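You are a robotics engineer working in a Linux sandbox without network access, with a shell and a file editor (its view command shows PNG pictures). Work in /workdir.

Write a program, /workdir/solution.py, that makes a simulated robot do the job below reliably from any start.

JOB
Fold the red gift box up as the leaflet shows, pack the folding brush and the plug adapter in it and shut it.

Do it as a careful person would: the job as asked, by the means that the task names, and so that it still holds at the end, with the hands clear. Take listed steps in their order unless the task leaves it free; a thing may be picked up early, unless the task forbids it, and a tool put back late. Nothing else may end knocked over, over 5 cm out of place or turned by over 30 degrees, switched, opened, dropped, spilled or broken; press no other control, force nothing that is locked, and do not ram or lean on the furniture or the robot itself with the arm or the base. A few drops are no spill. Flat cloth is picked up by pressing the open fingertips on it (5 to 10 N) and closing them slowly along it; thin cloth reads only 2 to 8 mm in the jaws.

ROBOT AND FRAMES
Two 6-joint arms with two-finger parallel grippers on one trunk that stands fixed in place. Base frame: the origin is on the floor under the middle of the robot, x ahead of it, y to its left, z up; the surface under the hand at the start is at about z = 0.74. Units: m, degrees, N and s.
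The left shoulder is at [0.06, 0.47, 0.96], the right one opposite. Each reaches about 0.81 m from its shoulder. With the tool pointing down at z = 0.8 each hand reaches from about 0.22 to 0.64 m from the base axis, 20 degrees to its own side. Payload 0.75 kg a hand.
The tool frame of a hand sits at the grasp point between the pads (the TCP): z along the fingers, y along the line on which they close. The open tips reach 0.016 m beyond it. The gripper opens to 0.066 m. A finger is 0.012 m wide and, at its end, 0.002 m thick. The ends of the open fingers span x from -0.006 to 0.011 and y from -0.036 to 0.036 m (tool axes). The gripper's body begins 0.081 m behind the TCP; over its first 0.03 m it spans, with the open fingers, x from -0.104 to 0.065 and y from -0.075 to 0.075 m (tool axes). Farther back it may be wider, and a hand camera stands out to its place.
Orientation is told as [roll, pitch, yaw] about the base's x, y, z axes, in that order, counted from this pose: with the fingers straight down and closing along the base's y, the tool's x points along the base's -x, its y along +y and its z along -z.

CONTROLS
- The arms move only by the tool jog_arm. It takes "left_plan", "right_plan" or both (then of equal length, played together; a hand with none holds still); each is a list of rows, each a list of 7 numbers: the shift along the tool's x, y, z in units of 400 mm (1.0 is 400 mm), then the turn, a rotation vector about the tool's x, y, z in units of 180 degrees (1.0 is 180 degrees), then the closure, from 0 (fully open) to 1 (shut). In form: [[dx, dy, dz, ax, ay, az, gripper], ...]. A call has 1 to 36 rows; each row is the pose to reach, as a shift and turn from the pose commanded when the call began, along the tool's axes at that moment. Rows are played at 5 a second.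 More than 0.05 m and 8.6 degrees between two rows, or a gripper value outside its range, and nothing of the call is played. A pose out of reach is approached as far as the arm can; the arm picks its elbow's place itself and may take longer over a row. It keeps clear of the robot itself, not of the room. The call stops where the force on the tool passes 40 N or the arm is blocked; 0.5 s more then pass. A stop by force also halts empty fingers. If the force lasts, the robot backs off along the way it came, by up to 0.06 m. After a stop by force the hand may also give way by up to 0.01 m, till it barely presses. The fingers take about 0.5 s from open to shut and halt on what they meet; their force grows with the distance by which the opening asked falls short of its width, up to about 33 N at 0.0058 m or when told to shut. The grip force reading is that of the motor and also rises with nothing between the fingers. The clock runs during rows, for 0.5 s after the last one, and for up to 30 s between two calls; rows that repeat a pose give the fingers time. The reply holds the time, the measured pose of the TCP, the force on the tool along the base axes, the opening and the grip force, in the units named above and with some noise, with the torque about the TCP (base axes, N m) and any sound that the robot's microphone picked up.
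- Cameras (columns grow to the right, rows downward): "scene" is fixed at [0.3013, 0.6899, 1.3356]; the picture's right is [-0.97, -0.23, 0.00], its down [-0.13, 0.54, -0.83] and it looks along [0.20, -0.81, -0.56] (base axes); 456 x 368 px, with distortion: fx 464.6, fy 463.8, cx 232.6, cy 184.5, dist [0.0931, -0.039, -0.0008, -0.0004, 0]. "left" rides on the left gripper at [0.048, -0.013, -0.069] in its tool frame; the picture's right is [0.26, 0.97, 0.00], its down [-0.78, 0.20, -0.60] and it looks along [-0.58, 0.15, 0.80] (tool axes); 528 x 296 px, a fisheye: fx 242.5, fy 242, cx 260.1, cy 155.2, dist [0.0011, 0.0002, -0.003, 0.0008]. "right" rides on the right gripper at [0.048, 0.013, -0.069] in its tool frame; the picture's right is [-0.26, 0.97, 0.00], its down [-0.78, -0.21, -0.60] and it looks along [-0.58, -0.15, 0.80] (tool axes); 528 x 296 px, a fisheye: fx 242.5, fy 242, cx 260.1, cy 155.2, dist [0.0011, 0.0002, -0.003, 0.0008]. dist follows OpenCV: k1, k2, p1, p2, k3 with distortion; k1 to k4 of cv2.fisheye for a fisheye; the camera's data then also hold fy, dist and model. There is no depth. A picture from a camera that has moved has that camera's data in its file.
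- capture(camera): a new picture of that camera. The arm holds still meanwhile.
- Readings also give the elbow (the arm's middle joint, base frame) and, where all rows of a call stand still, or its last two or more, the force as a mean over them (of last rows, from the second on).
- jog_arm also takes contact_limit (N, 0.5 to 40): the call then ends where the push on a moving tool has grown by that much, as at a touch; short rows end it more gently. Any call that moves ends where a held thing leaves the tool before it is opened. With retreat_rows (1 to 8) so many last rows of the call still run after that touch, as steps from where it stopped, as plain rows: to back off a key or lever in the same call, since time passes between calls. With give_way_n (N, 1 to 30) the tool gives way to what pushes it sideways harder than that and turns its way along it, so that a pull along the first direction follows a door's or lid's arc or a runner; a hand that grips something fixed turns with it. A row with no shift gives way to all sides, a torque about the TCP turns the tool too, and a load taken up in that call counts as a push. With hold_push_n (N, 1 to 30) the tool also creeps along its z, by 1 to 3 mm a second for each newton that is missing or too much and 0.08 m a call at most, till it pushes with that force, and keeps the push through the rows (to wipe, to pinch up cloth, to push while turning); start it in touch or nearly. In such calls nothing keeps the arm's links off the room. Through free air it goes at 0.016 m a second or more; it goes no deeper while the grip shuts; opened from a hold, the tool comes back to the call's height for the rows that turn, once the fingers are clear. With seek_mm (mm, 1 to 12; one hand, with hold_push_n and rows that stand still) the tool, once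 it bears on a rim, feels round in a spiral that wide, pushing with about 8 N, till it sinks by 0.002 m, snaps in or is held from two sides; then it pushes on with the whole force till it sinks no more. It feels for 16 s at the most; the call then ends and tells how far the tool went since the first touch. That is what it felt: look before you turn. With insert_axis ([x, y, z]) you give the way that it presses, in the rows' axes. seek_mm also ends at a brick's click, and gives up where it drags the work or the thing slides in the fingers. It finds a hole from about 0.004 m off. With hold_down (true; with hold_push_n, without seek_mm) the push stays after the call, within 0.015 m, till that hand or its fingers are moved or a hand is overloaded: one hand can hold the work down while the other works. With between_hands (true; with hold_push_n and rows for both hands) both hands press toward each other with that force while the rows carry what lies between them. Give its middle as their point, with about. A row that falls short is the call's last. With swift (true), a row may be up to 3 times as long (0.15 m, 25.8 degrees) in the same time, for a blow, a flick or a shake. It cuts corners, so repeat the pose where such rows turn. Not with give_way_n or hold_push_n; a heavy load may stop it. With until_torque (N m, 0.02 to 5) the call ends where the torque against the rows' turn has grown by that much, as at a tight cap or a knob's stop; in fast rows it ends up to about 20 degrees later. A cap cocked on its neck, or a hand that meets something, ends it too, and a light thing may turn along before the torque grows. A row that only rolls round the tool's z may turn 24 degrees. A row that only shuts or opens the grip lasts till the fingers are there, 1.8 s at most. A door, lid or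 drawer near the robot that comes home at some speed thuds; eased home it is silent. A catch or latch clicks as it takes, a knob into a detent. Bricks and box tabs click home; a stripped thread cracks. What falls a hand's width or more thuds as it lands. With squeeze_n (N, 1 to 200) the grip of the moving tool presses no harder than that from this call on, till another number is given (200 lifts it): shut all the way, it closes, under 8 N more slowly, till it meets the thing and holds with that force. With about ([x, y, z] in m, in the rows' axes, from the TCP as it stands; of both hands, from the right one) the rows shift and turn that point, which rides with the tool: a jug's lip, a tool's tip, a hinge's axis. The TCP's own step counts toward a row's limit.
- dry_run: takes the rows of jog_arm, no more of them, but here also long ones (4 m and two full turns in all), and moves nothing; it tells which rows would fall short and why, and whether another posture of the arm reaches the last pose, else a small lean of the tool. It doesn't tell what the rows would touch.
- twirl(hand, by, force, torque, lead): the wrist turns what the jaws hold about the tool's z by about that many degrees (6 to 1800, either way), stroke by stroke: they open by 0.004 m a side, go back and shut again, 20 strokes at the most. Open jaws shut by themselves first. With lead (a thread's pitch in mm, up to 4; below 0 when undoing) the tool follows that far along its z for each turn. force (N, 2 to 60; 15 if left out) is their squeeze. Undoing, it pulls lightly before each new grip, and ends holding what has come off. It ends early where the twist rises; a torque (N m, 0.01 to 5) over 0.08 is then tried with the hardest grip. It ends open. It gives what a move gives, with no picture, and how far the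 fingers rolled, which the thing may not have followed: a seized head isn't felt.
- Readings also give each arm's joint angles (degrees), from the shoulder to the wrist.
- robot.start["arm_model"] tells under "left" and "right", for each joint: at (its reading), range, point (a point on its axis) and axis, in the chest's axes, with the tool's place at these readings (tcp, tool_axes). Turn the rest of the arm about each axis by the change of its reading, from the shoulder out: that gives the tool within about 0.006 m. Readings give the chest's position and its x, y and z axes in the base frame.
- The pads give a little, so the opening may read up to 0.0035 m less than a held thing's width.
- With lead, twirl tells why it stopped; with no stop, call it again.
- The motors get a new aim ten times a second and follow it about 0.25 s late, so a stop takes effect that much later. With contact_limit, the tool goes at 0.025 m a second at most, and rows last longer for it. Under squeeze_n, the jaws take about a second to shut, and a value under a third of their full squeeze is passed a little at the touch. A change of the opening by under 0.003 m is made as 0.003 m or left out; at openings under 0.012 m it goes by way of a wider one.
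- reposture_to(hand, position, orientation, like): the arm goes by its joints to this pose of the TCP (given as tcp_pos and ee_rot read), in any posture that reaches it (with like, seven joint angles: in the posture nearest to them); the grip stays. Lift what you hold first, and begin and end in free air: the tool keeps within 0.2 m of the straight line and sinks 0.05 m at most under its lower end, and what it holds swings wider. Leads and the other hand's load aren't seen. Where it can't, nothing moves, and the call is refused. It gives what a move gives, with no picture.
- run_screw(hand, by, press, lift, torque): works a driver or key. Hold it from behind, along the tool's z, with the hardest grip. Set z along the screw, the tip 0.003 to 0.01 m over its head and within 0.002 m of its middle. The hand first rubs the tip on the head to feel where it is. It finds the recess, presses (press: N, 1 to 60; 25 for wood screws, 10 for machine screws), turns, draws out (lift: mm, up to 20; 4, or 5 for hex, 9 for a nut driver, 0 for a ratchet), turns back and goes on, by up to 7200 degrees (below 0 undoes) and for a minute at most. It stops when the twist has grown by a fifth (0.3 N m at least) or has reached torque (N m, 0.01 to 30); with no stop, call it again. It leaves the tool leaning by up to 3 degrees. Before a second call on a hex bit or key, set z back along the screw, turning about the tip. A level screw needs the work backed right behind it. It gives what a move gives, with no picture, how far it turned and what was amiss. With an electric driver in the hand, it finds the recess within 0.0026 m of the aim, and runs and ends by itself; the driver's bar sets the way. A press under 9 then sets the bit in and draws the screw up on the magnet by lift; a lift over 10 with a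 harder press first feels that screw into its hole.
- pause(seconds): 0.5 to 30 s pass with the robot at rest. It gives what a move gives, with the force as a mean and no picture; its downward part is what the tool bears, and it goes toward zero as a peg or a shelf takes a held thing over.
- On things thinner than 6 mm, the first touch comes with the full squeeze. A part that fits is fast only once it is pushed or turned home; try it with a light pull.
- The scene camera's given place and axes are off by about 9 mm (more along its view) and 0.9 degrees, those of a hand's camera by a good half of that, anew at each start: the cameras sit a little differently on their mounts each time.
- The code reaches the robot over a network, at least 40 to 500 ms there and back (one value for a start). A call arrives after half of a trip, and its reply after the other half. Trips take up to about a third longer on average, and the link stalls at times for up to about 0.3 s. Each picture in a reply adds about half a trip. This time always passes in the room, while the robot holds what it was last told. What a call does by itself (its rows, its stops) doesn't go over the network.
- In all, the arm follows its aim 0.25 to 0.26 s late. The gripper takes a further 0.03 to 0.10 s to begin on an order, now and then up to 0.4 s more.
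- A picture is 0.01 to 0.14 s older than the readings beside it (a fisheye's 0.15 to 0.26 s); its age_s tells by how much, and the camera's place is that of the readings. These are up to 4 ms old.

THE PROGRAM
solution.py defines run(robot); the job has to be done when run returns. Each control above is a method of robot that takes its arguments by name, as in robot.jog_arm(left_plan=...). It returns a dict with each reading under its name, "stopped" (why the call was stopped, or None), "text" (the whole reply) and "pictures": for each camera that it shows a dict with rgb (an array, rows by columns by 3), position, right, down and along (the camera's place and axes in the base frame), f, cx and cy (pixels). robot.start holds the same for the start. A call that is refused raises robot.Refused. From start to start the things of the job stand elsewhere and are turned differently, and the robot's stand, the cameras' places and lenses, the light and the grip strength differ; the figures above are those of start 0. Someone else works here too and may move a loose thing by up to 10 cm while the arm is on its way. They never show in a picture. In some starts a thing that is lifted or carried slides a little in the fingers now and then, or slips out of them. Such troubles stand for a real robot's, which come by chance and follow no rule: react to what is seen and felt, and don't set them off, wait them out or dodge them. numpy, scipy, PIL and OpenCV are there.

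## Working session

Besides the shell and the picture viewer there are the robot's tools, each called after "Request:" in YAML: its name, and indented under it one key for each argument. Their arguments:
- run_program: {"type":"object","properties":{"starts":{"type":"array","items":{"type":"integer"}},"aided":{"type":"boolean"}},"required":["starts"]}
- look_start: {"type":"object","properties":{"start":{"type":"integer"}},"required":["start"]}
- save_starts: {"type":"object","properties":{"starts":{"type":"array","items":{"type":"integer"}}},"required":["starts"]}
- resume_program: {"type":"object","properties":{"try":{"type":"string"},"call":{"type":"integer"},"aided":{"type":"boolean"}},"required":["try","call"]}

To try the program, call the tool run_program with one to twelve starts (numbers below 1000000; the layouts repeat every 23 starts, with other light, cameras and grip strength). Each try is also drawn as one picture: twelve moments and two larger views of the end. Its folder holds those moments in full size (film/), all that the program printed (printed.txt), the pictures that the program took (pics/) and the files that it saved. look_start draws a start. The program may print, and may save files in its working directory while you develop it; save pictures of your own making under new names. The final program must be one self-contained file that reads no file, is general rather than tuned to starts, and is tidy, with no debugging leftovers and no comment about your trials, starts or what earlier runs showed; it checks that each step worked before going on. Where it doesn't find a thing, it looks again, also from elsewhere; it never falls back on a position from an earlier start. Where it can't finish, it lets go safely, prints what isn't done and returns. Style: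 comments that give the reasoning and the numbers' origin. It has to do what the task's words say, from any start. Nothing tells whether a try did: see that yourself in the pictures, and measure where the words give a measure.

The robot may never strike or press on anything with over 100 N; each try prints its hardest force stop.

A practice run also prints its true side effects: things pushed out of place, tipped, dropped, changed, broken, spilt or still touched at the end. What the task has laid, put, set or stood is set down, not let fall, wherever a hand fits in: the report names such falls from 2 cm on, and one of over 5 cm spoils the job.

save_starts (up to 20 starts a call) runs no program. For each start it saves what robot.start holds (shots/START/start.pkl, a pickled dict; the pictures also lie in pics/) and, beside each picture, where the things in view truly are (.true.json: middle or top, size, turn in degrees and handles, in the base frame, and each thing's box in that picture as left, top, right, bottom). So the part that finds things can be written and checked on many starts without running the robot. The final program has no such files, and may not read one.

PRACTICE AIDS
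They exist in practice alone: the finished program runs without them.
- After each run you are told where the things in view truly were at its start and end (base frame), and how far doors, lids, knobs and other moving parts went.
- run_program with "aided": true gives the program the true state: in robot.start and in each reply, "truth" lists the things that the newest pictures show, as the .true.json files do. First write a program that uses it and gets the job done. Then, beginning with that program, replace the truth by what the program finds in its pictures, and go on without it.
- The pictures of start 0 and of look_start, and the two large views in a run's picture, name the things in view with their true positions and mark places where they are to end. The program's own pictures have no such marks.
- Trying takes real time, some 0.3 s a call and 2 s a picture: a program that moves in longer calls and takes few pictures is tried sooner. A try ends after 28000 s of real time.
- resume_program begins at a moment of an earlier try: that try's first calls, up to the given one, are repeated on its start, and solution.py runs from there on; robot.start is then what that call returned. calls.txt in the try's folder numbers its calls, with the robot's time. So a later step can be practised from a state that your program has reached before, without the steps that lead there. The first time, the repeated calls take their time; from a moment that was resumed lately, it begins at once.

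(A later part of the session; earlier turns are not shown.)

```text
truly, at the start (base frame, m): red gift box middle [0.427, -0.163, 0.741], turned 29.0 degrees; folding brush middle [0.594, 0.051, 0.75], turned 10.0 degrees; red gift box inside top [0.427, -0.162, 0.743], turned 29.0 degrees; plug adapter middle [0.693, -0.238, 0.751], turned 168.0 degrees; red gift box lid middle [0.339, -0.001, 0.741], turned to -0.0 degrees (shut 90.0, open 0.0); red gift box lid flap middle [0.298, 0.074, 0.741], turned to -0.0 degrees (shut 90.0, open 0.0); red gift box right lid wing middle [0.432, 0.054, 0.741], turned to 0.0 degrees (shut 90.0, open 0.0); red gift box back wall middle [0.382, -0.08, 0.741], turned to -0.0 degrees (shut 90.0, open 0.0); red gift box left lid wing middle [0.242, -0.05, 0.741], turned to 0.0 degrees (shut 90.0, open 0.0); red gift box right back ear middle [0.488, -0.025, 0.741], turned to 0.0 degrees (shut 90.0, open 0.0); red gift box left back ear middle [0.278, -0.14, 0.741], turned to 0.0 degrees (shut 90.0, open 0.0); red gift box left front ear middle [0.367, -0.302, 0.741], turned to -0.0 degrees (shut 90.0, open 0.0); red gift box left side middle [0.322, -0.221, 0.741], turned to -0.0 degrees (shut 90.0, open 0.0); short finger middle [0.515, 0.195, 0.76], turned -90.0 degrees; red gift box front wall middle [0.473, -0.247, 0.741], turned to -0.0 degrees (shut 90.0, open 0.0); red gift box right side middle [0.533, -0.106, 0.741], turned to -0.0 degrees (shut 90.0, open 0.0)
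truly, at the end (base frame, m): red gift box right back ear middle [0.344, 0.142, 0.77], turned to 89.5 degrees (shut 90.0, open 0.0); red gift box left lid wing middle [0.383, -0.014, 0.777], turned to 88.2 degrees (shut 90.0, open 0.0); red gift box left back ear middle [0.328, 0.019, 0.77], turned to 89.5 degrees (shut 90.0, open 0.0); red gift box left side middle [0.387, -0.019, 0.77], turned to 89.6 degrees (shut 90.0, open 0.0); red gift box right lid wing middle [0.406, 0.159, 0.777], turned to 88.2 degrees (shut 90.0, open 0.0); red gift box lid middle [0.392, 0.073, 0.798], turned to 92.4 degrees (shut 90.0, open 0.0); red gift box back wall middle [0.332, 0.081, 0.77], turned to 87.8 degrees (shut 90.0, open 0.0); red gift box right side middle [0.411, 0.163, 0.77], turned to 89.8 degrees (shut 90.0, open 0.0); red gift box wall top middle [0.462, 0.064, 0.799], turned to 81.4 degrees (shut 90.0, open 0.0); red gift box inner wall middle [0.458, 0.064, 0.771], turned to 97.8 degrees (shut 90.0, open 0.0); red gift box front wall middle [0.465, 0.063, 0.77], turned to 89.6 degrees (shut 90.0, open 0.0); short finger middle [0.515, 0.195, 0.76], turned -90.0 degrees; long finger middle [0.515, 0.245, 0.766], turned -90.0 degrees; long finger middle [0.565, 0.195, 0.766], turned -90.0 degrees; short finger middle [0.565, 0.245, 0.76], turned -90.0 degrees; long finger middle [0.615, 0.195, 0.766], turned -90.0 degrees
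truly, parts that move: red gift box lid turns from 90 (shut) to 0 (open) degrees: -0 at the start, -1 to 92.4 on the way, 92.4 at the end; red gift box lid flap turns from 90 (shut) to 0 (open) degrees: -0 at the start, -5.5 to 102.3 on the way, 87.4 at the end; red gift box right lid wing turns from 90 (shut) to 0 (open) degrees: 0 at the start, 0 to 123.6 on the way, 88.2 at the end; red gift box back wall turns from 90 (shut) to 0 (open) degrees: -0 at the start, -1.1 to 90.4 on the way, 87.8 at the end; red gift box left lid wing turns from 90 (shut) to 0 (open) degrees: 0 at the start, 0 to 124.6 on the way, 88.2 at the end; red gift box right back ear turns from 90 (shut) to 0 (open) degrees: 0 at the start, -35 to 148.5 on the way, 89.5 at the end; red gift box left back ear turns from 90 (shut) to 0 (open) degrees: 0 at the start, -38 to 148.8 on the way, 89.5 at the end; red gift box left front ear turns from 90 (shut) to 0 (open) degrees: -0 at the start, -37.7 to 149.3 on the way, 89.6 at the end
Starting the step over: the plug adapter is not where it was.
Starting the step over: the plug adapter is not where it was.
The box is folded, packed and shut.

start 10439: the program ran to its end; ended at 1496 s after 770 calls; force stops 0; side effects: none; picture: runs/117_start10439/film.png
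truly, at the start (base frame, m): red gift box middle [0.329, 0.0, 0.741], turned -11.0 degrees; folding brush middle [0.588, 0.161, 0.75], turned 27.0 degrees; red gift box inside top [0.329, 0.002, 0.743], turned -11.0 degrees; plug adapter middle [0.564, -0.081, 0.751], turned -33.0 degrees; red gift box front wall middle [0.31, -0.093, 0.741], turned to -0.0 degrees (shut 90.0, open 0.0); red gift box wall top middle [0.304, -0.125, 0.741], turned to -0.0 degrees (shut 90.0, open 0.0); red gift box inner wall middle [0.298, -0.156, 0.741], turned to -0.0 degrees (shut 90.0, open 0.0); red gift box right front ear middle [0.429, -0.114, 0.741], turned to -0.0 degrees (shut 90.0, open 0.0); red gift box lid middle [0.364, 0.182, 0.741], turned to -0.0 degrees (shut 90.0, open 0.0); red gift box lid flap middle [0.381, 0.266, 0.741], turned to -0.0 degrees (shut 90.0, open 0.0); red gift box left lid wing middle [0.259, 0.206, 0.741], turned to 0.0 degrees (shut 90.0, open 0.0); red gift box right side middle [0.447, -0.023, 0.741], turned to -0.0 degrees (shut 90.0, open 0.0); red gift box left front ear middle [0.193, -0.068, 0.741], turned to -0.0 degrees (shut 90.0, open 0.0); red gift box right lid wing middle [0.471, 0.164, 0.741], turned to 0.0 degrees (shut 90.0, open 0.0); red gift box back wall middle [0.347, 0.094, 0.741], turned to -0.0 degrees (shut 90.0, open 0.0); short finger middle [0.515, 0.295, 0.76], turned -90.0 degrees
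truly, at the end (base frame, m): red gift box right back ear middle [0.341, 0.1, 0.77], turned to 89.5 degrees (shut 90.0, open 0.0); red gift box left lid wing middle [0.38, -0.056, 0.777], turned to 88.2 degrees (shut 90.0, open 0.0); red gift box right lid wing middle [0.403, 0.118, 0.777], turned to 88.2 degrees (shut 90.0, open 0.0); red gift box left back ear middle [0.325, -0.023, 0.77], turned to 89.5 degrees (shut 90.0, open 0.0); red gift box left side middle [0.384, -0.06, 0.77], turned to 89.9 degrees (shut 90.0, open 0.0); red gift box lid middle [0.389, 0.031, 0.798], turned to 92.7 degrees (shut 90.0, open 0.0); red gift box right side middle [0.407, 0.121, 0.77], turned to 89.6 degrees (shut 90.0, open 0.0); red gift box back wall middle [0.329, 0.039, 0.77], turned to 87.8 degrees (shut 90.0, open 0.0); red gift box wall top middle [0.459, 0.022, 0.799], turned to 81.7 degrees (shut 90.0, open 0.0); red gift box inner wall middle [0.455, 0.023, 0.771], turned to 97.5 degrees (shut 90.0, open 0.0); red gift box front wall middle [0.462, 0.022, 0.77], turned to 89.6 degrees (shut 90.0, open 0.0); short finger middle [0.515, 0.295, 0.76], turned -90.0 degrees; long finger middle [0.515, 0.345, 0.766], turned -90.0 degrees; long finger middle [0.565, 0.295, 0.766], turned -90.0 degrees; short finger middle [0.565, 0.345, 0.76], turned -90.0 degrees; long finger middle [0.615, 0.295, 0.766], turned -90.0 degrees
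truly, parts that move: red gift box front wall turns from 90 (shut) to 0 (open) degrees: -0 at the start, -0.1 to 90.6 on the way, 89.6 at the end; red gift box wall top turns from 90 (shut) to 0 (open) degrees: -0 at the start, -0.1 to 98.4 on the way, 81.7 at the end; red gift box inner wall turns from 90 (shut) to 0 (open) degrees: -0 at the start, -0 to 108.1 on the way, 97.5 at the end; red gift box right front ear turns from 90 (shut) to 0 (open) degrees: -0 at the start, -24.4 to 150.1 on the way, 89.6 at the end; red gift box lid turns from 90 (shut) to 0 (open) degrees: -0 at the start, -1.4 to 92.7 on the way, 92.7 at the end; red gift box lid flap turns from 90 (shut) to 0 (open) degrees: -0 at the start, -5.1 to 133.3 on the way, 87.1 at the end; red gift box left lid wing turns from 90 (shut) to 0 (open) degrees: 0 at the start, 0 to 122.1 on the way, 88.2 at the end; red gift box right side turns from 90 (shut) to 0 (open) degrees: -0 at the start, -0 to 147 on the way, 89.6 at the end
The box is folded, packed and shut.

start 10831: the program ran to its end; ended at 1483 s after 784 calls; force stops 0; side effects: none; picture: runs/117_start10831/film.png
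truly, at the start (base frame, m): red gift box middle [0.293, -0.144, 0.741], turned -26.0 degrees; folding brush middle [0.576, -0.116, 0.75], turned -120.0 degrees; red gift box inside top [0.294, -0.142, 0.743], turned -26.0 degrees; plug adapter middle [0.543, -0.233, 0.751], turned -168.0 degrees; red gift box right front ear middle [0.361, -0.279, 0.741], turned to -0.0 degrees (shut 90.0, open 0.0); red gift box left lid wing middle [0.278, 0.073, 0.741], turned to 0.0 degrees (shut 90.0, open 0.0); red gift box left back ear middle [0.226, -0.008, 0.741], turned to 0.0 degrees (shut 90.0, open 0.0); red gift box lid middle [0.374, 0.023, 0.741], turned to -0.0 degrees (shut 90.0, open 0.0); red gift box right side middle [0.402, -0.196, 0.741], turned to -0.0 degrees (shut 90.0, open 0.0); red gift box back wall middle [0.335, -0.058, 0.741], turned to -0.0 degrees (shut 90.0, open 0.0); red gift box front wall middle [0.252, -0.229, 0.741], turned to -0.0 degrees (shut 90.0, open 0.0); red gift box wall top middle [0.238, -0.258, 0.741], turned to -0.0 degrees (shut 90.0, open 0.0); red gift box inner wall middle [0.225, -0.286, 0.741], turned to -0.0 degrees (shut 90.0, open 0.0); red gift box lid flap middle [0.411, 0.1, 0.741], turned to -0.0 degrees (shut 90.0, open 0.0); red gift box left side middle [0.185, -0.091, 0.741], turned to -0.0 degrees (shut 90.0, open 0.0); red gift box right back ear middle [0.442, -0.112, 0.741], turned to 0.0 degrees (shut 90.0, open 0.0)
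truly, at the end (base frame, m): red gift box left lid wing middle [0.371, -0.033, 0.776], turned to 88.1 degrees (shut 90.0, open 0.0); red gift box left side middle [0.374, -0.038, 0.77], turned to 89.4 degrees (shut 90.0, open 0.0); red gift box left back ear middle [0.317, 0.001, 0.77], turned to 89.5 degrees (shut 90.0, open 0.0); red gift box right lid wing middle [0.401, 0.139, 0.776], turned to 88.2 degrees (shut 90.0, open 0.0); red gift box lid middle [0.383, 0.054, 0.797], turned to 92.4 degrees (shut 90.0, open 0.0); red gift box back wall middle [0.323, 0.064, 0.77], turned to 88.5 degrees (shut 90.0, open 0.0); red gift box right side middle [0.405, 0.143, 0.77], turned to 90.0 degrees (shut 90.0, open 0.0); red gift box wall top middle [0.452, 0.042, 0.799], turned to 82.5 degrees (shut 90.0, open 0.0); red gift box inner wall middle [0.449, 0.043, 0.771], turned to 96.7 degrees (shut 90.0, open 0.0); short finger middle [0.465, 0.245, 0.76], turned -90.0 degrees; red gift box front wall middle [0.456, 0.041, 0.77], turned to 89.6 degrees (shut 90.0, open 0.0); long finger middle [0.465, 0.295, 0.766], turned -90.0 degrees; long finger middle [0.515, 0.245, 0.766], turned -90.0 degrees; short finger middle [0.515, 0.295, 0.76], turned -90.0 degrees; long finger middle [0.565, 0.245, 0.766], turned -90.0 degrees; short finger middle [0.565, 0.295, 0.76], turned -90.0 degrees
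truly, parts that move: red gift box right front ear turns from 90 (shut) to 0 (open) degrees: -0 at the start, -39.3 to 150.4 on the way, 89.6 at the end; red gift box left lid wing turns from 90 (shut) to 0 (open) degrees: 0 at the start, 0 to 126.2 on the way, 88.1 at the end; red gift box left back ear turns from 90 (shut) to 0 (open) degrees: 0 at the start, -34.3 to 150.3 on the way, 89.5 at the end; red gift box lid turns from 90 (shut) to 0 (open) degrees: -0 at the start, -3.5 to 92.4 on the way, 92.4 at the end; red gift box right side turns from 90 (shut) to 0 (open) degrees: -0 at the start, -0 to 151.7 on the way, 90 at the end; red gift box back wall turns from 90 (shut) to 0 (open) degrees: -0 at the start, -1.8 to 90.4 on the way, 88.5 at the end; red gift box front wall turns from 90 (shut) to 0 (open) degrees: -0 at the start, -0.1 to 90.5 on the way, 89.6 at the end; red gift box wall top turns from 90 (shut) to 0 (open) degrees: -0 at the start, -0.1 to 98.5 on the way, 82.5 at the end
The box is folded, packed and shut.

start 11223: the program ran to its end; ended at 1562 s after 828 calls; force stops 0; side effects: none; picture: runs/117_start11223/film.png
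truly, at the start (base frame, m): red gift box middle [0.357, -0.088, 0.741], turned 37.0 degrees; folding brush middle [0.66, 0.151, 0.75], turned 73.0 degrees; red gift box inside top [0.356, -0.087, 0.743], turned 37.0 degrees; plug adapter middle [0.616, -0.172, 0.751], turned -158.0 degrees; red gift box left front ear middle [0.318, -0.234, 0.741], turned to -0.0 degrees (shut 90.0, open 0.0); red gift box front wall middle [0.415, -0.164, 0.741], turned to -0.0 degrees (shut 90.0, open 0.0); red gift box wall top middle [0.434, -0.189, 0.741], turned to -0.0 degrees (shut 90.0, open 0.0); red gift box inner wall middle [0.454, -0.214, 0.741], turned to -0.0 degrees (shut 90.0, open 0.0); red gift box left side middle [0.262, -0.161, 0.741], turned to 0.0 degrees (shut 90.0, open 0.0); lamp lens middle [0.487, 0.735, 0.753], turned -90.0 degrees; heat dial middle [0.487, 0.796, 0.748], turned -50.0 degrees; air baffle middle [0.52, 0.635, 0.752], turned -90.0 degrees; medium roller middle [0.559, 0.734, 0.771], turned -90.0 degrees; center button middle [0.5, 0.555, 0.749], turned -90.0 degrees; small roller middle [0.487, 0.859, 0.771], turned -90.0 degrees; red gift box left back ear middle [0.206, -0.087, 0.741], turned to 0.0 degrees (shut 90.0, open 0.0)
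truly, at the end (base frame, m): red gift box right back ear middle [0.34, 0.094, 0.77], turned to 89.5 degrees (shut 90.0, open 0.0); red gift box left lid wing middle [0.376, -0.063, 0.777], turned to 88.1 degrees (shut 90.0, open 0.0); red gift box right lid wing middle [0.402, 0.111, 0.777], turned to 88.2 degrees (shut 90.0, open 0.0); red gift box left back ear middle [0.321, -0.029, 0.77], turned to 89.5 degrees (shut 90.0, open 0.0); red gift box left side middle [0.379, -0.068, 0.77], turned to 89.3 degrees (shut 90.0, open 0.0); red gift box lid middle [0.386, 0.024, 0.798], turned to 92.7 degrees (shut 90.0, open 0.0); red gift box right side middle [0.407, 0.114, 0.77], turned to 89.6 degrees (shut 90.0, open 0.0); red gift box back wall middle [0.326, 0.033, 0.77], turned to 87.8 degrees (shut 90.0, open 0.0); red gift box wall top middle [0.456, 0.014, 0.799], turned to 80.1 degrees (shut 90.0, open 0.0); red gift box inner wall middle [0.452, 0.014, 0.772], turned to 99.0 degrees (shut 90.0, open 0.0); red gift box front wall middle [0.459, 0.013, 0.77], turned to 89.6 degrees (shut 90.0, open 0.0); short finger middle [0.515, 0.295, 0.76], turned -90.0 degrees; long finger middle [0.515, 0.345, 0.766], turned -90.0 degrees; long finger middle [0.565, 0.295, 0.766], turned -90.0 degrees; short finger middle [0.565, 0.345, 0.76], turned -90.0 degrees; long finger middle [0.615, 0.295, 0.766], turned -90.0 degrees
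truly, parts that move: red gift box left front ear turns from 90 (shut) to 0 (open) degrees: -0 at the start, -27.9 to 148.9 on the way, 89.6 at the end; red gift box front wall turns from 90 (shut) to 0 (open) degrees: -0 at the start, -1.8 to 90.7 on the way, 89.6 at the end; red gift box wall top turns from 90 (shut) to 0 (open) degrees: -0 at the start, -0.1 to 97.6 on the way, 80.1 at the end; red gift box inner wall turns from 90 (shut) to 0 (open) degrees: -0 at the start, -0 to 109.7 on the way, 99 at the end; red gift box left side turns from 90 (shut) to 0 (open) degrees: 0 at the start, 0 to 148.6 on the way, 89.3 at the end; red gift box left back ear turns from 90 (shut) to 0 (open) degrees: 0 at the start, -28.2 to 145.7 on the way, 89.5 at the end; red gift box back wall turns from 90 (shut) to 0 (open) degrees: -0 at the start, -1.2 to 90.4 on the way, 87.8 at the end; red gift box left lid wing turns from 90 (shut) to 0 (open) degrees: 0 at the start, 0 to 135.2 on the way, 88.1 at the end
The box is folded, packed and shut.
```

```bash
cd /workdir; cp full.py final_v2.py; sed -n '/^def crease_lid/,$p' src/shut.py | sed -n '27,$p'; ls runs/117_start9655/pics | grep png | awk -F_ '$1>760' | tr '\n' ' '; tail -28 runs/117_start9655/calls.txt | tr '\n' ';'; echo;  ls runs/117_start9263/pics | grep png | awk -F_ '$1>780' | tr '\n' ' '
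```

```text
    bench.leave(arm)
    bench.park(arm)
    bench.release(holder, 44)
    bench.leave(holder)


def at_wing(box, side, back, lid, out, up=0, gap=64):
    """One fingertip on the flap's back, `up` mm off it; the other on a wing's back, `out` mm off upright."""
    box = box.but(back=back, lid=lid)
    upper, across = on_flap(box, side * 47.5, 8, up), (86 + out - 47.5) / 1000
    toward = unit((on_lid(box, 0, 88, -37.5) - upper) * (0, 1, 1))
    lower = upper + side * across * X + toward * np.sqrt((gap / 1000) ** 2 - across ** 2)
    return two_tips(upper, lower, np.array([-0.97 * side, 0.26, -0.8]), -side)


def at_back(box, lid, up=0, gap=60):
    """One fingertip keeps the lid from rising past that angle; the other backs the box against the tucking."""
    upper = on_lid(box.but(back=90, lid=lid), -35, 53)
    behind = 0.0665 - upper[1]
    lower = upper + (0, behind, -np.sqrt((gap / 1000) ** 2 - behind ** 2))
    ahead = 0.94 * np.cross(unit(lower - upper), X) + 0.34 * X
    return move(0, up / 2, up) @ two_tips(upper, lower, ahead, -1) @ move(0, 0, -1.5)


def at_flap(box, lid, flap, over, reach, off=0, gap=62):
    """One fingertip on the flap's back and the other `over` mm above the lid."""
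    box = box.but(back=90, lid=lid, flap=flap)
    lower, frame = on_flap(box, 20, reach, off), box.frames()["lid"]
    rise = np.clip((apply(inv(frame), lower)[2] * 1000 + over) / gap, -1, 1)
    upper = lower - gap / 1000 * (rise * frame[:3, 2] + np.sqrt(1 - rise ** 2) * frame[:3, 1])
    ahead = 0.88 * np.cross(unit(upper - lower), X) - 0.47 * X
    return move(0, 0, 2.8) @ two_tips(upper, lower, ahead, 1)


# Back wall, lid and the wings' play: the wings are pressed in before they reach the sides,
# and let go once they are between them.
WINGS_IN = [(60, 27, 22), (70, 35, 22), (70, 35, 0), (78, 45, 0), (86, 54, 0), (89, 60, 0), (90, 63, 5), (90, 63, 22)]
# Lid, flap, the upper finger's height and the lower one's place: the flap is bent well
# under, so that its edge passes behind the front wall as the lid comes down.
FLAP_IN = [(60, 70, 15, 33), (60, 95, 5, 33), (60, 117, 2, 33), (63, 117, 0, 33), (66, 114, 0, 33), (71, 106, 0, 28)]


def tuck_lid(bench, _):
    """Both hands bring the lid over with its wings pressed in; then one holds it and one tucks the flap."""
    box = bench.box
    wings_in = box["back"] > 72 and box["lid"] > 42
    keys = WINGS_IN[-1:] if wings_in else [(box["back"] - 10, box["lid"], 22), (box["back"], box["lid"], 22), *WINGS_IN]
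    # If the flap's edge has landed on the front wall, the lid is already lower than the keys begin.
    low, bent = np.clip(box["back"] + box["lid"] - 90, 60, 70), min(box["flap"], 88)
    flap_keys = [(low, bent, np.interp(bent, (55, 70), (25, 12)), 33)]
    flap_keys += [(max(lid, low), flap, *rest) for lid, flap, *rest in FLAP_IN if flap > bent]

    def cup(side, keys, up=0):
        return np.array([at_wing(box, side, *key, up) for key in keys])

    tucking = [at_flap(box, *flap_keys[0], off=5), *(at_flap(box, *key) for key in flap_keys)]
    backing = [at_back(box, low + 2, 30), at_back(box, low + 2), at_back(box, 86)]
    tucker = bench.station([Way(None, np.array([*cup(1, keys), *cup(1, keys[-1:], 25), *tucking]), 64, slice(0))],
                           [Way(None, np.array([*cup(-1, keys), *cup(-1, keys[-1:], 25), *backing]), 64)])[0]
    backer = bench.other(tucker)
    if not wings_in:
        bench.approach(tucker, cup(1, keys)[0], 64)
        bench.approach(backer, cup(-1, keys)[0], 64)
        bench.expect(back=90, lid=63, **dict.fromkeys(WINGS, 90))
        for k in range(len(keys) - 1):
            bench.together([(arm, arm.ik(bench.box.pose @ cup(side, steps(keys[k:k + 2], 7))), None, 0.0)
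                            for side, arm in ((1, tucker), (-1, backer))], hold=1)
        bench.work(backer, *cup(-1, keys[-1:], 25))
    bench.approach(backer, backing[0], 60)
    bench.expect(back=90, lid=low + 3)
    if not wings_in:
        bench.glance(backer, shift=7)     # the lid has drawn the box along by up to 15 mm
    bench.work(backer, backing[1], step=0.005, hold=1)
    if not wings_in:
        bench.work(tucker, *cup(1, keys[-1:], 25))
    bench.approach(tucker, tucking[0], 62)
    bench.expect(lid=84, flap=92)
    inward = bench.box.pose[:3, 1]
    for start, end in zip(flap_keys, flap_keys[1:]):
        push = 2 * inward * (end[1] > 80) - 3 * Z * (end[2] < 1)
        bench.work(tucker, *(at_flap(box, *key) for key in steps([start, end], 5)), push=push, hold=1)
    # The flap's edge is only 10 mm down yet: the lid would spring up with the finger that leaves it.
    bench.work(backer, at_back(box, 73), step=0.003, push=2, hold=1)
    away = pose(p=0.01 * (Z - inward)) @ tucker.goal
    bench.go(tucker, away, move(0, 0, 25) @ away, step=0.005)
    bench.leave(tucker)
    bench.work(backer, *(at_back(box, lid) for lid in np.linspace(75, 86, 6)), push=3, hold=3)
    bench.leave(backer, bench.box.pose @ at_back(box, 86, 45))


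def press_lid(bench, _):
    """Push the lid level with shut fingertips near its front edge."""
    box = bench.box

    def at(heading, lid):
        return pressing(1000 * on_lid(box.but(lid=lid), 0, 108), heading, 20, 0, 0)

    start, level = box["lid"] - 12, 180.5 - box["back"]
    arm, heading, _ = bench.station([Way(heading, np.array([at(heading, start), at(heading, level)]), 0)
                                     for heading in range(0, 360, 30)])
    bench.approach(arm, at(heading, start), 0)
    bench.expect(lid=level, flap=90)
    bench.work(arm, *(at(heading, lid) for lid in np.linspace(start, level, 14)), push=1 + bench.failures, hold=SET)
    bench.leave(arm)
762_left.png 765_left.png 766_right.png 769_right.png 772_right.png 781_right.png 784_right.png 797_left.png 800_left.png 803_right.png 808_left.png 809_right.png 812_right.png 831_left.png 832_right.png 835_left.png 846_left.png 847_right.png 851_left.png 869_right.png 786 1626.7 s reposture_to;787 1629.0 s jog_arm;788 1629.3 s capture;789 1632.3 s jog_arm;790 1633.4 s reposture_to;791 1635.7 s jog_arm;792 1638.1 s jog_arm;793 1640.5 s jog_arm;794 1643.0 s jog_arm;795 1645.9 s jog_arm;796 1648.3 s jog_arm;797 1650.8 s jog_arm;798 1653.2 s jog_arm;799 1655.6 s jog_arm;800 1658.0 s jog_arm;801 1659.3 s jog_arm;802 1661.1 s jog_arm;803 1665.6 s jog_arm;804 1666.6 s reposture_to;805 1668.4 s jog_arm;806 1668.7 s capture;807 1671.7 s jog_arm;808 1673.4 s jog_arm;809 1675.5 s jog_arm;810 1677.0 s jog_arm;811 1678.5 s jog_arm;812 1682.1 s jog_arm;813 1683.2 s reposture_to;
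1005_left.png 1006_right.png 1010_left.png 1028_right.png 1038_left.png 1039_right.png 1043_left.png 1062_right.png 1072_left.png 1073_right.png 1078_left.png 1079_right.png 1080_left.png 1081_right.png 1082_left.png 1083_right.png 1084_left.png 1085_right.png 782_left.png 783_right.png 787_left.png 806_right.png 817_left.png 818_right.png 822_left.png 834_left.png 835_right.png 839_left.png 858_right.png 878_left.png 879_right.png 883_left.png 902_right.png 922_left.png 923_right.png 926_left.png 936_left.png 937_right.png 941_left.png 960_right.png 971_left.png 972_right.png 976_left.png 995_right.png 
```

```bash
cd /workdir && sed -n '/    def go(/,/    def survey/p' src/bench.py
```

```text
(no output)
```

```bash
cd /workdir; wc -l src/*.py; cat src/bench.py
```

```text
   265 src/arm.py
   248 src/bench.py
   110 src/box.py
    71 src/calibrate.py
   342 src/fold.py
   135 src/geo.py
   127 src/items.py
    35 src/main.py
   334 src/pack.py
    74 src/room.py
    54 src/shape.py
   159 src/shut.py
   311 src/station.py
   223 src/vision.py
  2488 total


# --------------------------------------------------------------- the bench

class Bench(Body):
    """The robot, with what it knows of the box and the room."""

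    def __init__(self, robot):
        super().__init__(robot)
        self.box = None
        self.loose = {}           # creases that were bent since the last look, with their angles before
        self.items = {}           # poses by name of those seen on the table
        self.boxed = {}           # the same, in the box's frame, of those that lie in it
        self.fallen = set()       # the names of those that have slipped out of the fingers
        self.laid = set()         # and of those that the fingers have set down in the box
        self.edge = -1.0          # y of the table's right edge
        # Until the table has been surveyed, anything on its far half may be 0.1 m high.
        self.standing = standing_points(0.1 * (CELLS[..., 0] > 0.55))

    def other(self, arm):
        return self.arms[1 - self.arms.index(arm)]

    def lying(self):
        return [item for item in ITEMS if item.name in self.items]

    def scenery(self, *without):
        """Points on what lies and stands around the box."""
        return np.vstack([self.standing] + [item_points(item, self.items[item.name])
                                            for item in self.lying() if item not in without])

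    def things(self, arm):
        """Points on all that this arm must not hit."""
        other = self.other(arm)
        card = [apply(self.box.pose, self.box.points())] if self.box else []
        return np.vstack(card + [self.scenery()] + other.parts(other.q, other.gap))

    def route(self, arm, goal, gap, least=8):
        """A way that passes things by that much (mm): straight out, across by the joints, straight in."""
        things = self.things(arm)

        def exits(T, gap):
            for back, up in ((0, 0), (0, 50), (50, 0), (50, 50), (0, 110), (90, 0), (60, 110), (0, 170)):
                end = move(0, 0, up) @ T @ move(0, 0, -back)
                q = arm.ik(polyline([T, end], 0.015, 5))
                if arm.slack(q[1:]) > -2:
                    room = arm.clearance(q, gap, things)
                    if room.min() > min(room[0], least) - 1.5:
                        yield back + up, end, q[-1]

        ways = product(exits(arm.goal, arm.gap), list(exits(goal, gap)), (0, 70, 150, 160, 240, 320))
        best = least, None
        for (out, start, q0), (back, _, q1), rise in sorted(ways, key=lambda w: w[0][0] + w[1][0] + w[2]):
            middle = (q0 + q1) / 2
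            if rise > 150:        # a stretched arm gets higher only by swinging up from the shoulder
                middle[1] -= rise / 1000
            else:
                middle = arm.ik(move(0, 0, rise) @ arm.fk(middle))
            q = np.vstack([np.linspace(q0, middle, 14), np.linspace(middle, q1, 14)])
            if not arm.slack(q) > -2:
                continue
            lowest = 1000 * (apply(arm.fk(q), hand_points(gap))[..., 2].min() - TABLE)
            room = min(arm.clearance(q, max(gap, arm.gap), things).min(), lowest + 10)
            if room > best[0]:
                best = room, ([start] if out else [], [middle, q1] if rise else [q1], [goal] if back else [])
            if room > 25:
                break
        return best[1]

    def reach(self, arm, goal, gap=None):
        """Bring the hand to a true pose, clear of everything; without a gap, its grip stays."""
        width = arm.gap if gap is None else gap
        way = self.route(arm, goal, width)
        if not way and self.send_away(self.other(arm)):
            way = self.route(arm, goal, width)
        if not (way := way or self.route(arm, goal, width, least=3)):
            raise Trouble(f"the {arm.hand} arm has no free way")
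        out, across, back = way
        if out:
            self.go(arm, *out)
        self.swing(arm, *across, gap=gap)
        self.sync(arm, arm.aim)
        if back:
            self.go(arm, *back, hold=1)

    # ---- looking

    def view(self, arm=None):
        pic = self.picture(arm)
        camera = arm.camera(pic["q"]) if arm else camera_pose(pic)
        return View(pic, camera, STAND_PARTS + [part for arm in self.arms for part in arm.parts(arm.q, arm.gap)])

    def aim_camera(self, arm, target, distance=340, slope=40, veer=0):
        """Put the hand's camera that far (mm) from the target, looking down on it from its own side."""
        gap = 66 if arm.empty else arm.gap
        changes = sorted(product((0, 50, 100, 160), (0, -12, 12, -24, 24), (0, -20, 20, -40, 40)),
                         key=lambda c: c[0] / 3 + abs(c[1]) + abs(c[2]) * 0.7)
        for last_resort in (False, True):
            things = self.things(arm)
            for farther, steeper, aside in changes:
                # The clear part of the picture lies about 21 degrees off the fingers' axis.
                T = (pose(p=target) @ turn(2, arm.heading(target) + veer + aside) @ turn(1, -slope - steeper)
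                     @ move(0, 0, distance + farther) @ turn(1, 21) @ DOWN @ move(-48, 0, 69))
                q = arm.ik(T)[None]
                if arm.slack(q) > 5 and arm.clearance(q, gap, things)[0] > 40:
                    if apart(T, arm.goal)[0] > 0.03 or apart(T, arm.goal)[1] > 8 or gap > arm.gap + 5:
                        self.reach(arm, T, None if arm.load else gap)
                    return
            if last_resort or not self.send_away(self.other(arm)):
                raise Trouble(f"the {arm.hand} hand has no place to look from")

    def overview(self, veer=0):
        """Both hands stand back and look at the box."""
        points = apply(self.box.pose, self.box.points())
        target = (points.min(0) + points.max(0)) / 2
        for arm in sorted(self.arms, key=lambda arm: np.linalg.norm(arm.goal[:3, 3] - target)):
            self.aim_camera(arm, target, veer=veer * np.sign(arm.shoulder[1]))
        return [self.view(arm) for arm in self.arms]

    def park(self, arm):
        """Out of the other arm's way."""
        side = np.sign(arm.shoulder[1])
        self.reach(arm, move(350, 380 * side, 1020) @ turn(2, -30 * side) @ DOWN)

    def send_away(self, arm):
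        """Park an arm unless it is at work, and tell whether it was. The other one stays put meanwhile."""
        other = self.other(arm)
        if arm.busy:
            return False
        busy, other.busy = other.busy, True
        try:
            self.park(arm)
        finally:
            other.busy = busy
        return True

    def expect(self, **angles):
        """Take it that creases now stand at these angles, until the next look."""
        self.loose = {name: self.box[name] for name in angles} | self.loose
        self.box = self.box.but(**angles)

    def look(self):
        """See where the box is and how its loose creases stand; if that fails, from other sides too."""
        for veer in (0, -30, 25):
            views = self.overview(veer)
            box = see_box(views, self.box, self.loose)
            # If that fits badly, the box may have been moved, or the creases may have stayed as they were.
            for guess in [self.box] + [self.box.but(**self.loose)] * bool(self.loose):
                if mismatch(views, box) > 0.015:
                    bent = [name for name in PANELS if self.box[name]]
                    again = see_box(views, search_box(views, guess, 140, 48)[0], bent)
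                    box = min(box, again, key=lambda box: mismatch(views, box))
            if mismatch(views, box) < 0.04:
                # Red on red, the double wall's inside is hardly seen; but the tabs leave it no choice.
                self.box, self.loose = box.but(rim=82, inner=98) if box.locked else box, {}
                return
        raise Trouble("the box does not look as it should")

    def glance(self, arm, shift=3.5):
        """A last look from just over the work: it takes out what is left of this arm's errors (about `shift` mm)."""
        views = [self.view(arm)]
        box = see_box(views, self.box, self.loose, shift)
        if mismatch(views, box) > 0.1 or 1000 * apart(box.pose, self.box.pose)[0] > 4 * shift:
            raise Trouble("the box is not where it was")
        self.box = box

    def find_blank(self, veer):
        """Search the scene picture and, if that isn't enough, the hands' pictures from more and more places."""
        def search(views):
            # By area the blank is much the same end for end, so its edges tell which way round it lies.
            found = [search_box(views, Box(x=380, y=-80, yaw=yaw), 300, 42) for yaw in (0, 90, 180, -90)]
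            return max(found, key=lambda entry: sum(locate_camera(view, entry[0])[2] for view in views))

        views = [self.view()]
        for y in (None, 0, -200, 200):
            if y is not None:
                for arm in self.arms:
                    self.aim_camera(arm, mm(380, y, 740), distance=400)
                views += [self.view(arm) for arm in self.arms] + [self.view()]
            box, share = search(views)
            if share > 0.35:
                self.box = box
                self.box, share = search(views + self.overview(veer))
                if share > 0.45:
                    return
        raise Trouble("the flat box was not found")

    def calibrate(self):
        """Find the blank and the arms' errors; anew if the blank was moved meanwhile."""
        for arm in self.arms:
            self.sync(arm, arm.q)
        for attempt, veer in enumerate((0, -30, 25, 0)):
            self.find_blank(veer)
            sights, views = {arm: [] for arm in self.arms}, []

            def note(view):
                sight = sight_of(view, self.box)
                views.append(view)
                if sight:
                    sights[view.pic["arm"]].append(sight)
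                    self.box, good = fit_errors(sights, self.box)
                    return good

            for view in self.overview():
                note(view)
            for arm in self.arms:
                self.park(self.other(arm))
                pic = views[self.arms.index(arm)].pic
                for q in telling_postures(arm, pic, self.box, self.things(arm), 10, attempt):
                    if self.route(arm, arm.fk(q), 66):
                        self.reach(arm, arm.fk(q), 66)
                        note(self.view(arm))
            last = self.overview()
            good = [note(view) for view in last][-1]
            for view in views:
                view.camera = view.pic["arm"].camera(view.pic["q"])
            before, after = (see_box(pair, self.box) for pair in (views[:2], last))
            shift, angle = apart(before.pose, after.pose)
            if good and min(good) >= 9 and shift < 0.003 and angle < 1:
                return views
        raise Trouble("the arms could not be calibrated")

    def sweep(self, x):
        """Pictures of a strip across the table, x mm ahead."""
        views = []
        for arm in self.arms:
            side = np.sign(arm.shoulder[1])
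            for y in (-190, -40, 110, 260):
                self.aim_camera(arm, mm(x, side * y, 740), distance=310, slope=35)
                views.append(self.view(arm))
        return views

    def note_item(self, item, views, allowed=True):
        """Search the table as far as the hands get. Gives the item as it lies, or None."""
        x, y, _ = np.moveaxis(CELLS, -1, 0)
        allowed = allowed & (x > 0.15) & (x < 0.73) & (y > self.edge) & (y < 0.5) & (distance_map(self.standing) > 12)
        kinds = KINDS[item.name][:None if item.name in self.fallen else 1]
        T, score, item = max(((*find_item(kind, views, allowed), kind) for kind in kinds), key=lambda entry: entry[1])
        if score > item.least:
            self.items[item.name] = T
            return item

    def survey(self, views):
        """Learn where the table ends and what is on it."""
        views = views[-2:] + self.sweep(580)
        self.edge = table_edge(views, self.box)
        self.standing = standing_points(neighbour_heights(views))
        for item in ITEMS:
            self.note_item(item, views)
```

```bash
cd /workdir; cat src/shut.py src/main.py
```

```text
# ---------------------------------------------------------------- shutting

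def two_tips(one, other, ahead, spin):
    """The hand with its fingertips at two places, pointing as near to `ahead` as they allow."""
    y = unit(one - other) * spin
    z = unit(ahead - y * (ahead @ y))
    return pose(np.transpose([np.cross(y, z), y, z]), (one + other) / 2) @ FINGERTIP


def on_flap(box, x, reach, off=0):
    """A place on the flap's outer face, `reach` mm from its crease."""
    return box.point("flap", x, PANELS["flap"].distance + reach, -off)


def on_lid(box, x, reach, off=0):
    return box.point("lid", x, PANELS["lid"].distance + reach, -off)


def over_corner(box, spin, back, lid, gap=18):
    """The nearly shut fingers astride the outer corner between lid and flap."""
    slope, flap = back + lid - 90, box["flap"] + 5
    roll = np.clip(slope + flap / 2, 40, 80)
    reach = min(20 + max(0, flap - 60) / 6, gap * np.sin(np.radians(roll - slope)) / np.sin(np.radians(flap)))
    tip = on_flap(box.but(back=back, lid=lid, flap=flap), 0, reach)
    return straddle(pose(p=tip) @ turn(2, 90), roll - 90, gap, spin)


def crease_lid(bench, _):
    """Bend the lid's crease a little, so that it and not the back wall gives when the lid is shut.

    One hand clamps the front wall. The other leads the lid's end round, which keeps the box from tipping.
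    With a bend much over 35 degrees the back wall would lag behind, and the wings would come down on the ears.
    """
    box = bench.box
    keys = [(box["back"] - 10, 0), (65, 0), (88, 0), (90, 18), (90, min(30 + 4 * bench.failures, 50)), (45, 14)]

    def path(spin, keys):
        return np.array([over_corner(box, spin, *key) for key in keys])

    # Leaning out by 42 degrees, the clamp stays clear of the flap.
    clamps = [straddle(move(0, -63, 50) @ turn(2, -90), -42, 24, spin, -12) for spin in SPINS]
    arm, spin, hold = bench.station([Way(spin, path(spin, keys), 18) for spin in SPINS],
                                    [Way(None, np.array([T @ move(0, 0, -35), T]), 26) for T in clamps])
    holder = bench.other(arm)
    bench.approach(holder, hold.poses[0], 36)
    bench.work(holder, hold.poses[1])
    if bench.grip(holder, holder.goal, 8, push=1) < 5:
        raise Trouble("the front wall was missed")
    bench.approach(arm, path(spin, keys)[0], 18)
    bench.expect(back=45, lid=17)
    bench.work(arm, *path(spin, steps(keys[:4], 6)))
    bench.work(arm, *path(spin, steps(keys[3:5], 6)), hold=SET)
    bench.work(arm, *path(spin, steps(keys[4:], 10)))
    bench.leave(arm)
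    bench.park(arm)
    bench.release(holder, 44)
    bench.leave(holder)


def at_wing(box, side, back, lid, out, up=0, gap=64):
    """One fingertip on the flap's back, `up` mm off it; the other on a wing's back, `out` mm off upright."""
    box = box.but(back=back, lid=lid)
    upper, across = on_flap(box, side * 47.5, 8, up), (86 + out - 47.5) / 1000
    toward = unit((on_lid(box, 0, 88, -37.5) - upper) * (0, 1, 1))
    lower = upper + side * across * X + toward * np.sqrt((gap / 1000) ** 2 - across ** 2)
    return two_tips(upper, lower, np.array([-0.97 * side, 0.26, -0.8]), -side)


def at_back(box, lid, up=0, gap=60):
    """One fingertip keeps the lid from rising past that angle; the other backs the box against the tucking."""
    upper = on_lid(box.but(back=90, lid=lid), -35, 53)
    behind = 0.0665 - upper[1]
    lower = upper + (0, behind, -np.sqrt((gap / 1000) ** 2 - behind ** 2))
    ahead = 0.94 * np.cross(unit(lower - upper), X) + 0.34 * X
    return move(0, up / 2, up) @ two_tips(upper, lower, ahead, -1) @ move(0, 0, -1.5)


def at_flap(box, lid, flap, over, reach, off=0, gap=62):
    """One fingertip on the flap's back and the other `over` mm above the lid."""
    box = box.but(back=90, lid=lid, flap=flap)
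    lower, frame = on_flap(box, 20, reach, off), box.frames()["lid"]
    rise = np.clip((apply(inv(frame), lower)[2] * 1000 + over) / gap, -1, 1)
    upper = lower - gap / 1000 * (rise * frame[:3, 2] + np.sqrt(1 - rise ** 2) * frame[:3, 1])
    ahead = 0.88 * np.cross(unit(upper - lower), X) - 0.47 * X
    return move(0, 0, 2.8) @ two_tips(upper, lower, ahead, 1)


# Back wall, lid and the wings' play: the wings are pressed in before they reach the sides,
# and let go once they are between them.
WINGS_IN = [(60, 27, 22), (70, 35, 22), (70, 35, 0), (78, 45, 0), (86, 54, 0), (89, 60, 0), (90, 63, 5), (90, 63, 22)]
# Lid, flap, the upper finger's height and the lower one's place: the flap is bent well
# under, so that its edge passes behind the front wall as the lid comes down.
FLAP_IN = [(60, 70, 15, 33), (60, 95, 5, 33), (60, 117, 2, 33), (63, 117, 0, 33), (66, 114, 0, 33), (71, 106, 0, 28)]


def tuck_lid(bench, _):
    """Both hands bring the lid over with its wings pressed in; then one holds it and one tucks the flap."""
    box = bench.box
    wings_in = box["back"] > 72 and box["lid"] > 42
    keys = WINGS_IN[-1:] if wings_in else [(box["back"] - 10, box["lid"], 22), (box["back"], box["lid"], 22), *WINGS_IN]
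    # If the flap's edge has landed on the front wall, the lid is already lower than the keys begin.
    low, bent = np.clip(box["back"] + box["lid"] - 90, 60, 70), min(box["flap"], 88)
    flap_keys = [(low, bent, np.interp(bent, (55, 70), (25, 12)), 33)]
    flap_keys += [(max(lid, low), flap, *rest) for lid, flap, *rest in FLAP_IN if flap > bent]

    def cup(side, keys, up=0):
        return np.array([at_wing(box, side, *key, up) for key in keys])

    tucking = [at_flap(box, *flap_keys[0], off=5), *(at_flap(box, *key) for key in flap_keys)]
    backing = [at_back(box, low + 2, 30), at_back(box, low + 2), at_back(box, 86)]
    tucker = bench.station([Way(None, np.array([*cup(1, keys), *cup(1, keys[-1:], 25), *tucking]), 64, slice(0))],
                           [Way(None, np.array([*cup(-1, keys), *cup(-1, keys[-1:], 25), *backing]), 64)])[0]
    backer = bench.other(tucker)
    if not wings_in:
        bench.approach(tucker, cup(1, keys)[0], 64)
        bench.approach(backer, cup(-1, keys)[0], 64)
        bench.expect(back=90, lid=63, **dict.fromkeys(WINGS, 90))
        for k in range(len(keys) - 1):
            bench.together([(arm, arm.ik(bench.box.pose @ cup(side, steps(keys[k:k + 2], 7))), None, 0.0)
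                            for side, arm in ((1, tucker), (-1, backer))], hold=1)
        bench.work(backer, *cup(-1, keys[-1:], 25))
    bench.approach(backer, backing[0], 60)
    bench.expect(back=90, lid=low + 3)
    if not wings_in:
        bench.glance(backer, shift=7)     # the lid has drawn the box along by up to 15 mm
    bench.work(backer, backing[1], step=0.005, hold=1)
    if not wings_in:
        bench.work(tucker, *cup(1, keys[-1:], 25))
    bench.approach(tucker, tucking[0], 62)
    bench.expect(lid=84, flap=92)
    inward = bench.box.pose[:3, 1]
    for start, end in zip(flap_keys, flap_keys[1:]):
        push = 2 * inward * (end[1] > 80) - 3 * Z * (end[2] < 1)
        bench.work(tucker, *(at_flap(box, *key) for key in steps([start, end], 5)), push=push, hold=1)
    # The flap's edge is only 10 mm down yet: the lid would spring up with the finger that leaves it.
    bench.work(backer, at_back(box, 73), step=0.003, push=2, hold=1)
    away = pose(p=0.01 * (Z - inward)) @ tucker.goal
    bench.go(tucker, away, move(0, 0, 25) @ away, step=0.005)
    bench.leave(tucker)
    bench.work(backer, *(at_back(box, lid) for lid in np.linspace(75, 86, 6)), push=3, hold=3)
    bench.leave(backer, bench.box.pose @ at_back(box, 86, 45))


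def press_lid(bench, _):
    """Push the lid level with shut fingertips near its front edge."""
    box = bench.box

    def at(heading, lid):
        return pressing(1000 * on_lid(box.but(lid=lid), 0, 108), heading, 20, 0, 0)

    start, level = box["lid"] - 12, 180.5 - box["back"]
    arm, heading, _ = bench.station([Way(heading, np.array([at(heading, start), at(heading, level)]), 0)
                                     for heading in range(0, 360, 30)])
    bench.approach(arm, at(heading, start), 0)
    bench.expect(lid=level, flap=90)
    bench.work(arm, *(at(heading, lid) for lid in np.linspace(start, level, 14)), push=1 + bench.failures, hold=SET)
    bench.leave(arm)


# ----------------------------------------------------------------- the job

def stages(bench):
    """The leaflet's steps: what is to be done, by which step, to what, and how it shows to be done."""
    def past(angle):
        return lambda name: bench.box[name] > angle

    return [("raise the sides", raise_panel, SIDES, past(55)),
            ("set the sides upright", overbend_side, SIDES, past(78)),
            ("fold the ears in", fold_ear, EARS, past(65)),
            ("crease the front wall", crease_front, ["front"], past(15)),
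            ("raise it and roll the inner wall over", roll_inner_wall, ["front"], past(84)),
            ("press its tabs home", press_tabs, ["tabs"], lambda _: bench.clicks >= TABS),
            ("raise the lid's wings", raise_panel, WINGS, past(50)),
            ("raise the flap and the back wall", raise_back, ["back"], past(25)),
            ("pack the brush and the adapter", pack_item, list(KINDS), lambda name: packed(bench, name)),
            ("crease the lid", crease_lid, ["lid"], past(12)),
            ("tuck the wings and the flap in", tuck_lid, ["flap", "lid", *WINGS], past(80)),
            ("press the lid flush", press_lid, ["lid"], lambda _: bench.box["back"] + bench.box["lid"] > 178.5)]


def run(robot):
    bench = Worker(robot)
    todo = stages(bench)
    try:
        bench.survey(bench.calibrate())
        while todo:
            bench.persist(*todo[0][1:])
            todo.pop(0)
        print("The box is folded, packed and shut.")
    except Exception as trouble:  # whatever has gone wrong, the hands must let go
        bench.back_off()
        print(f"Giving up: {trouble}. Not done: {'; '.join(stage[0] for stage in todo)}.")
```

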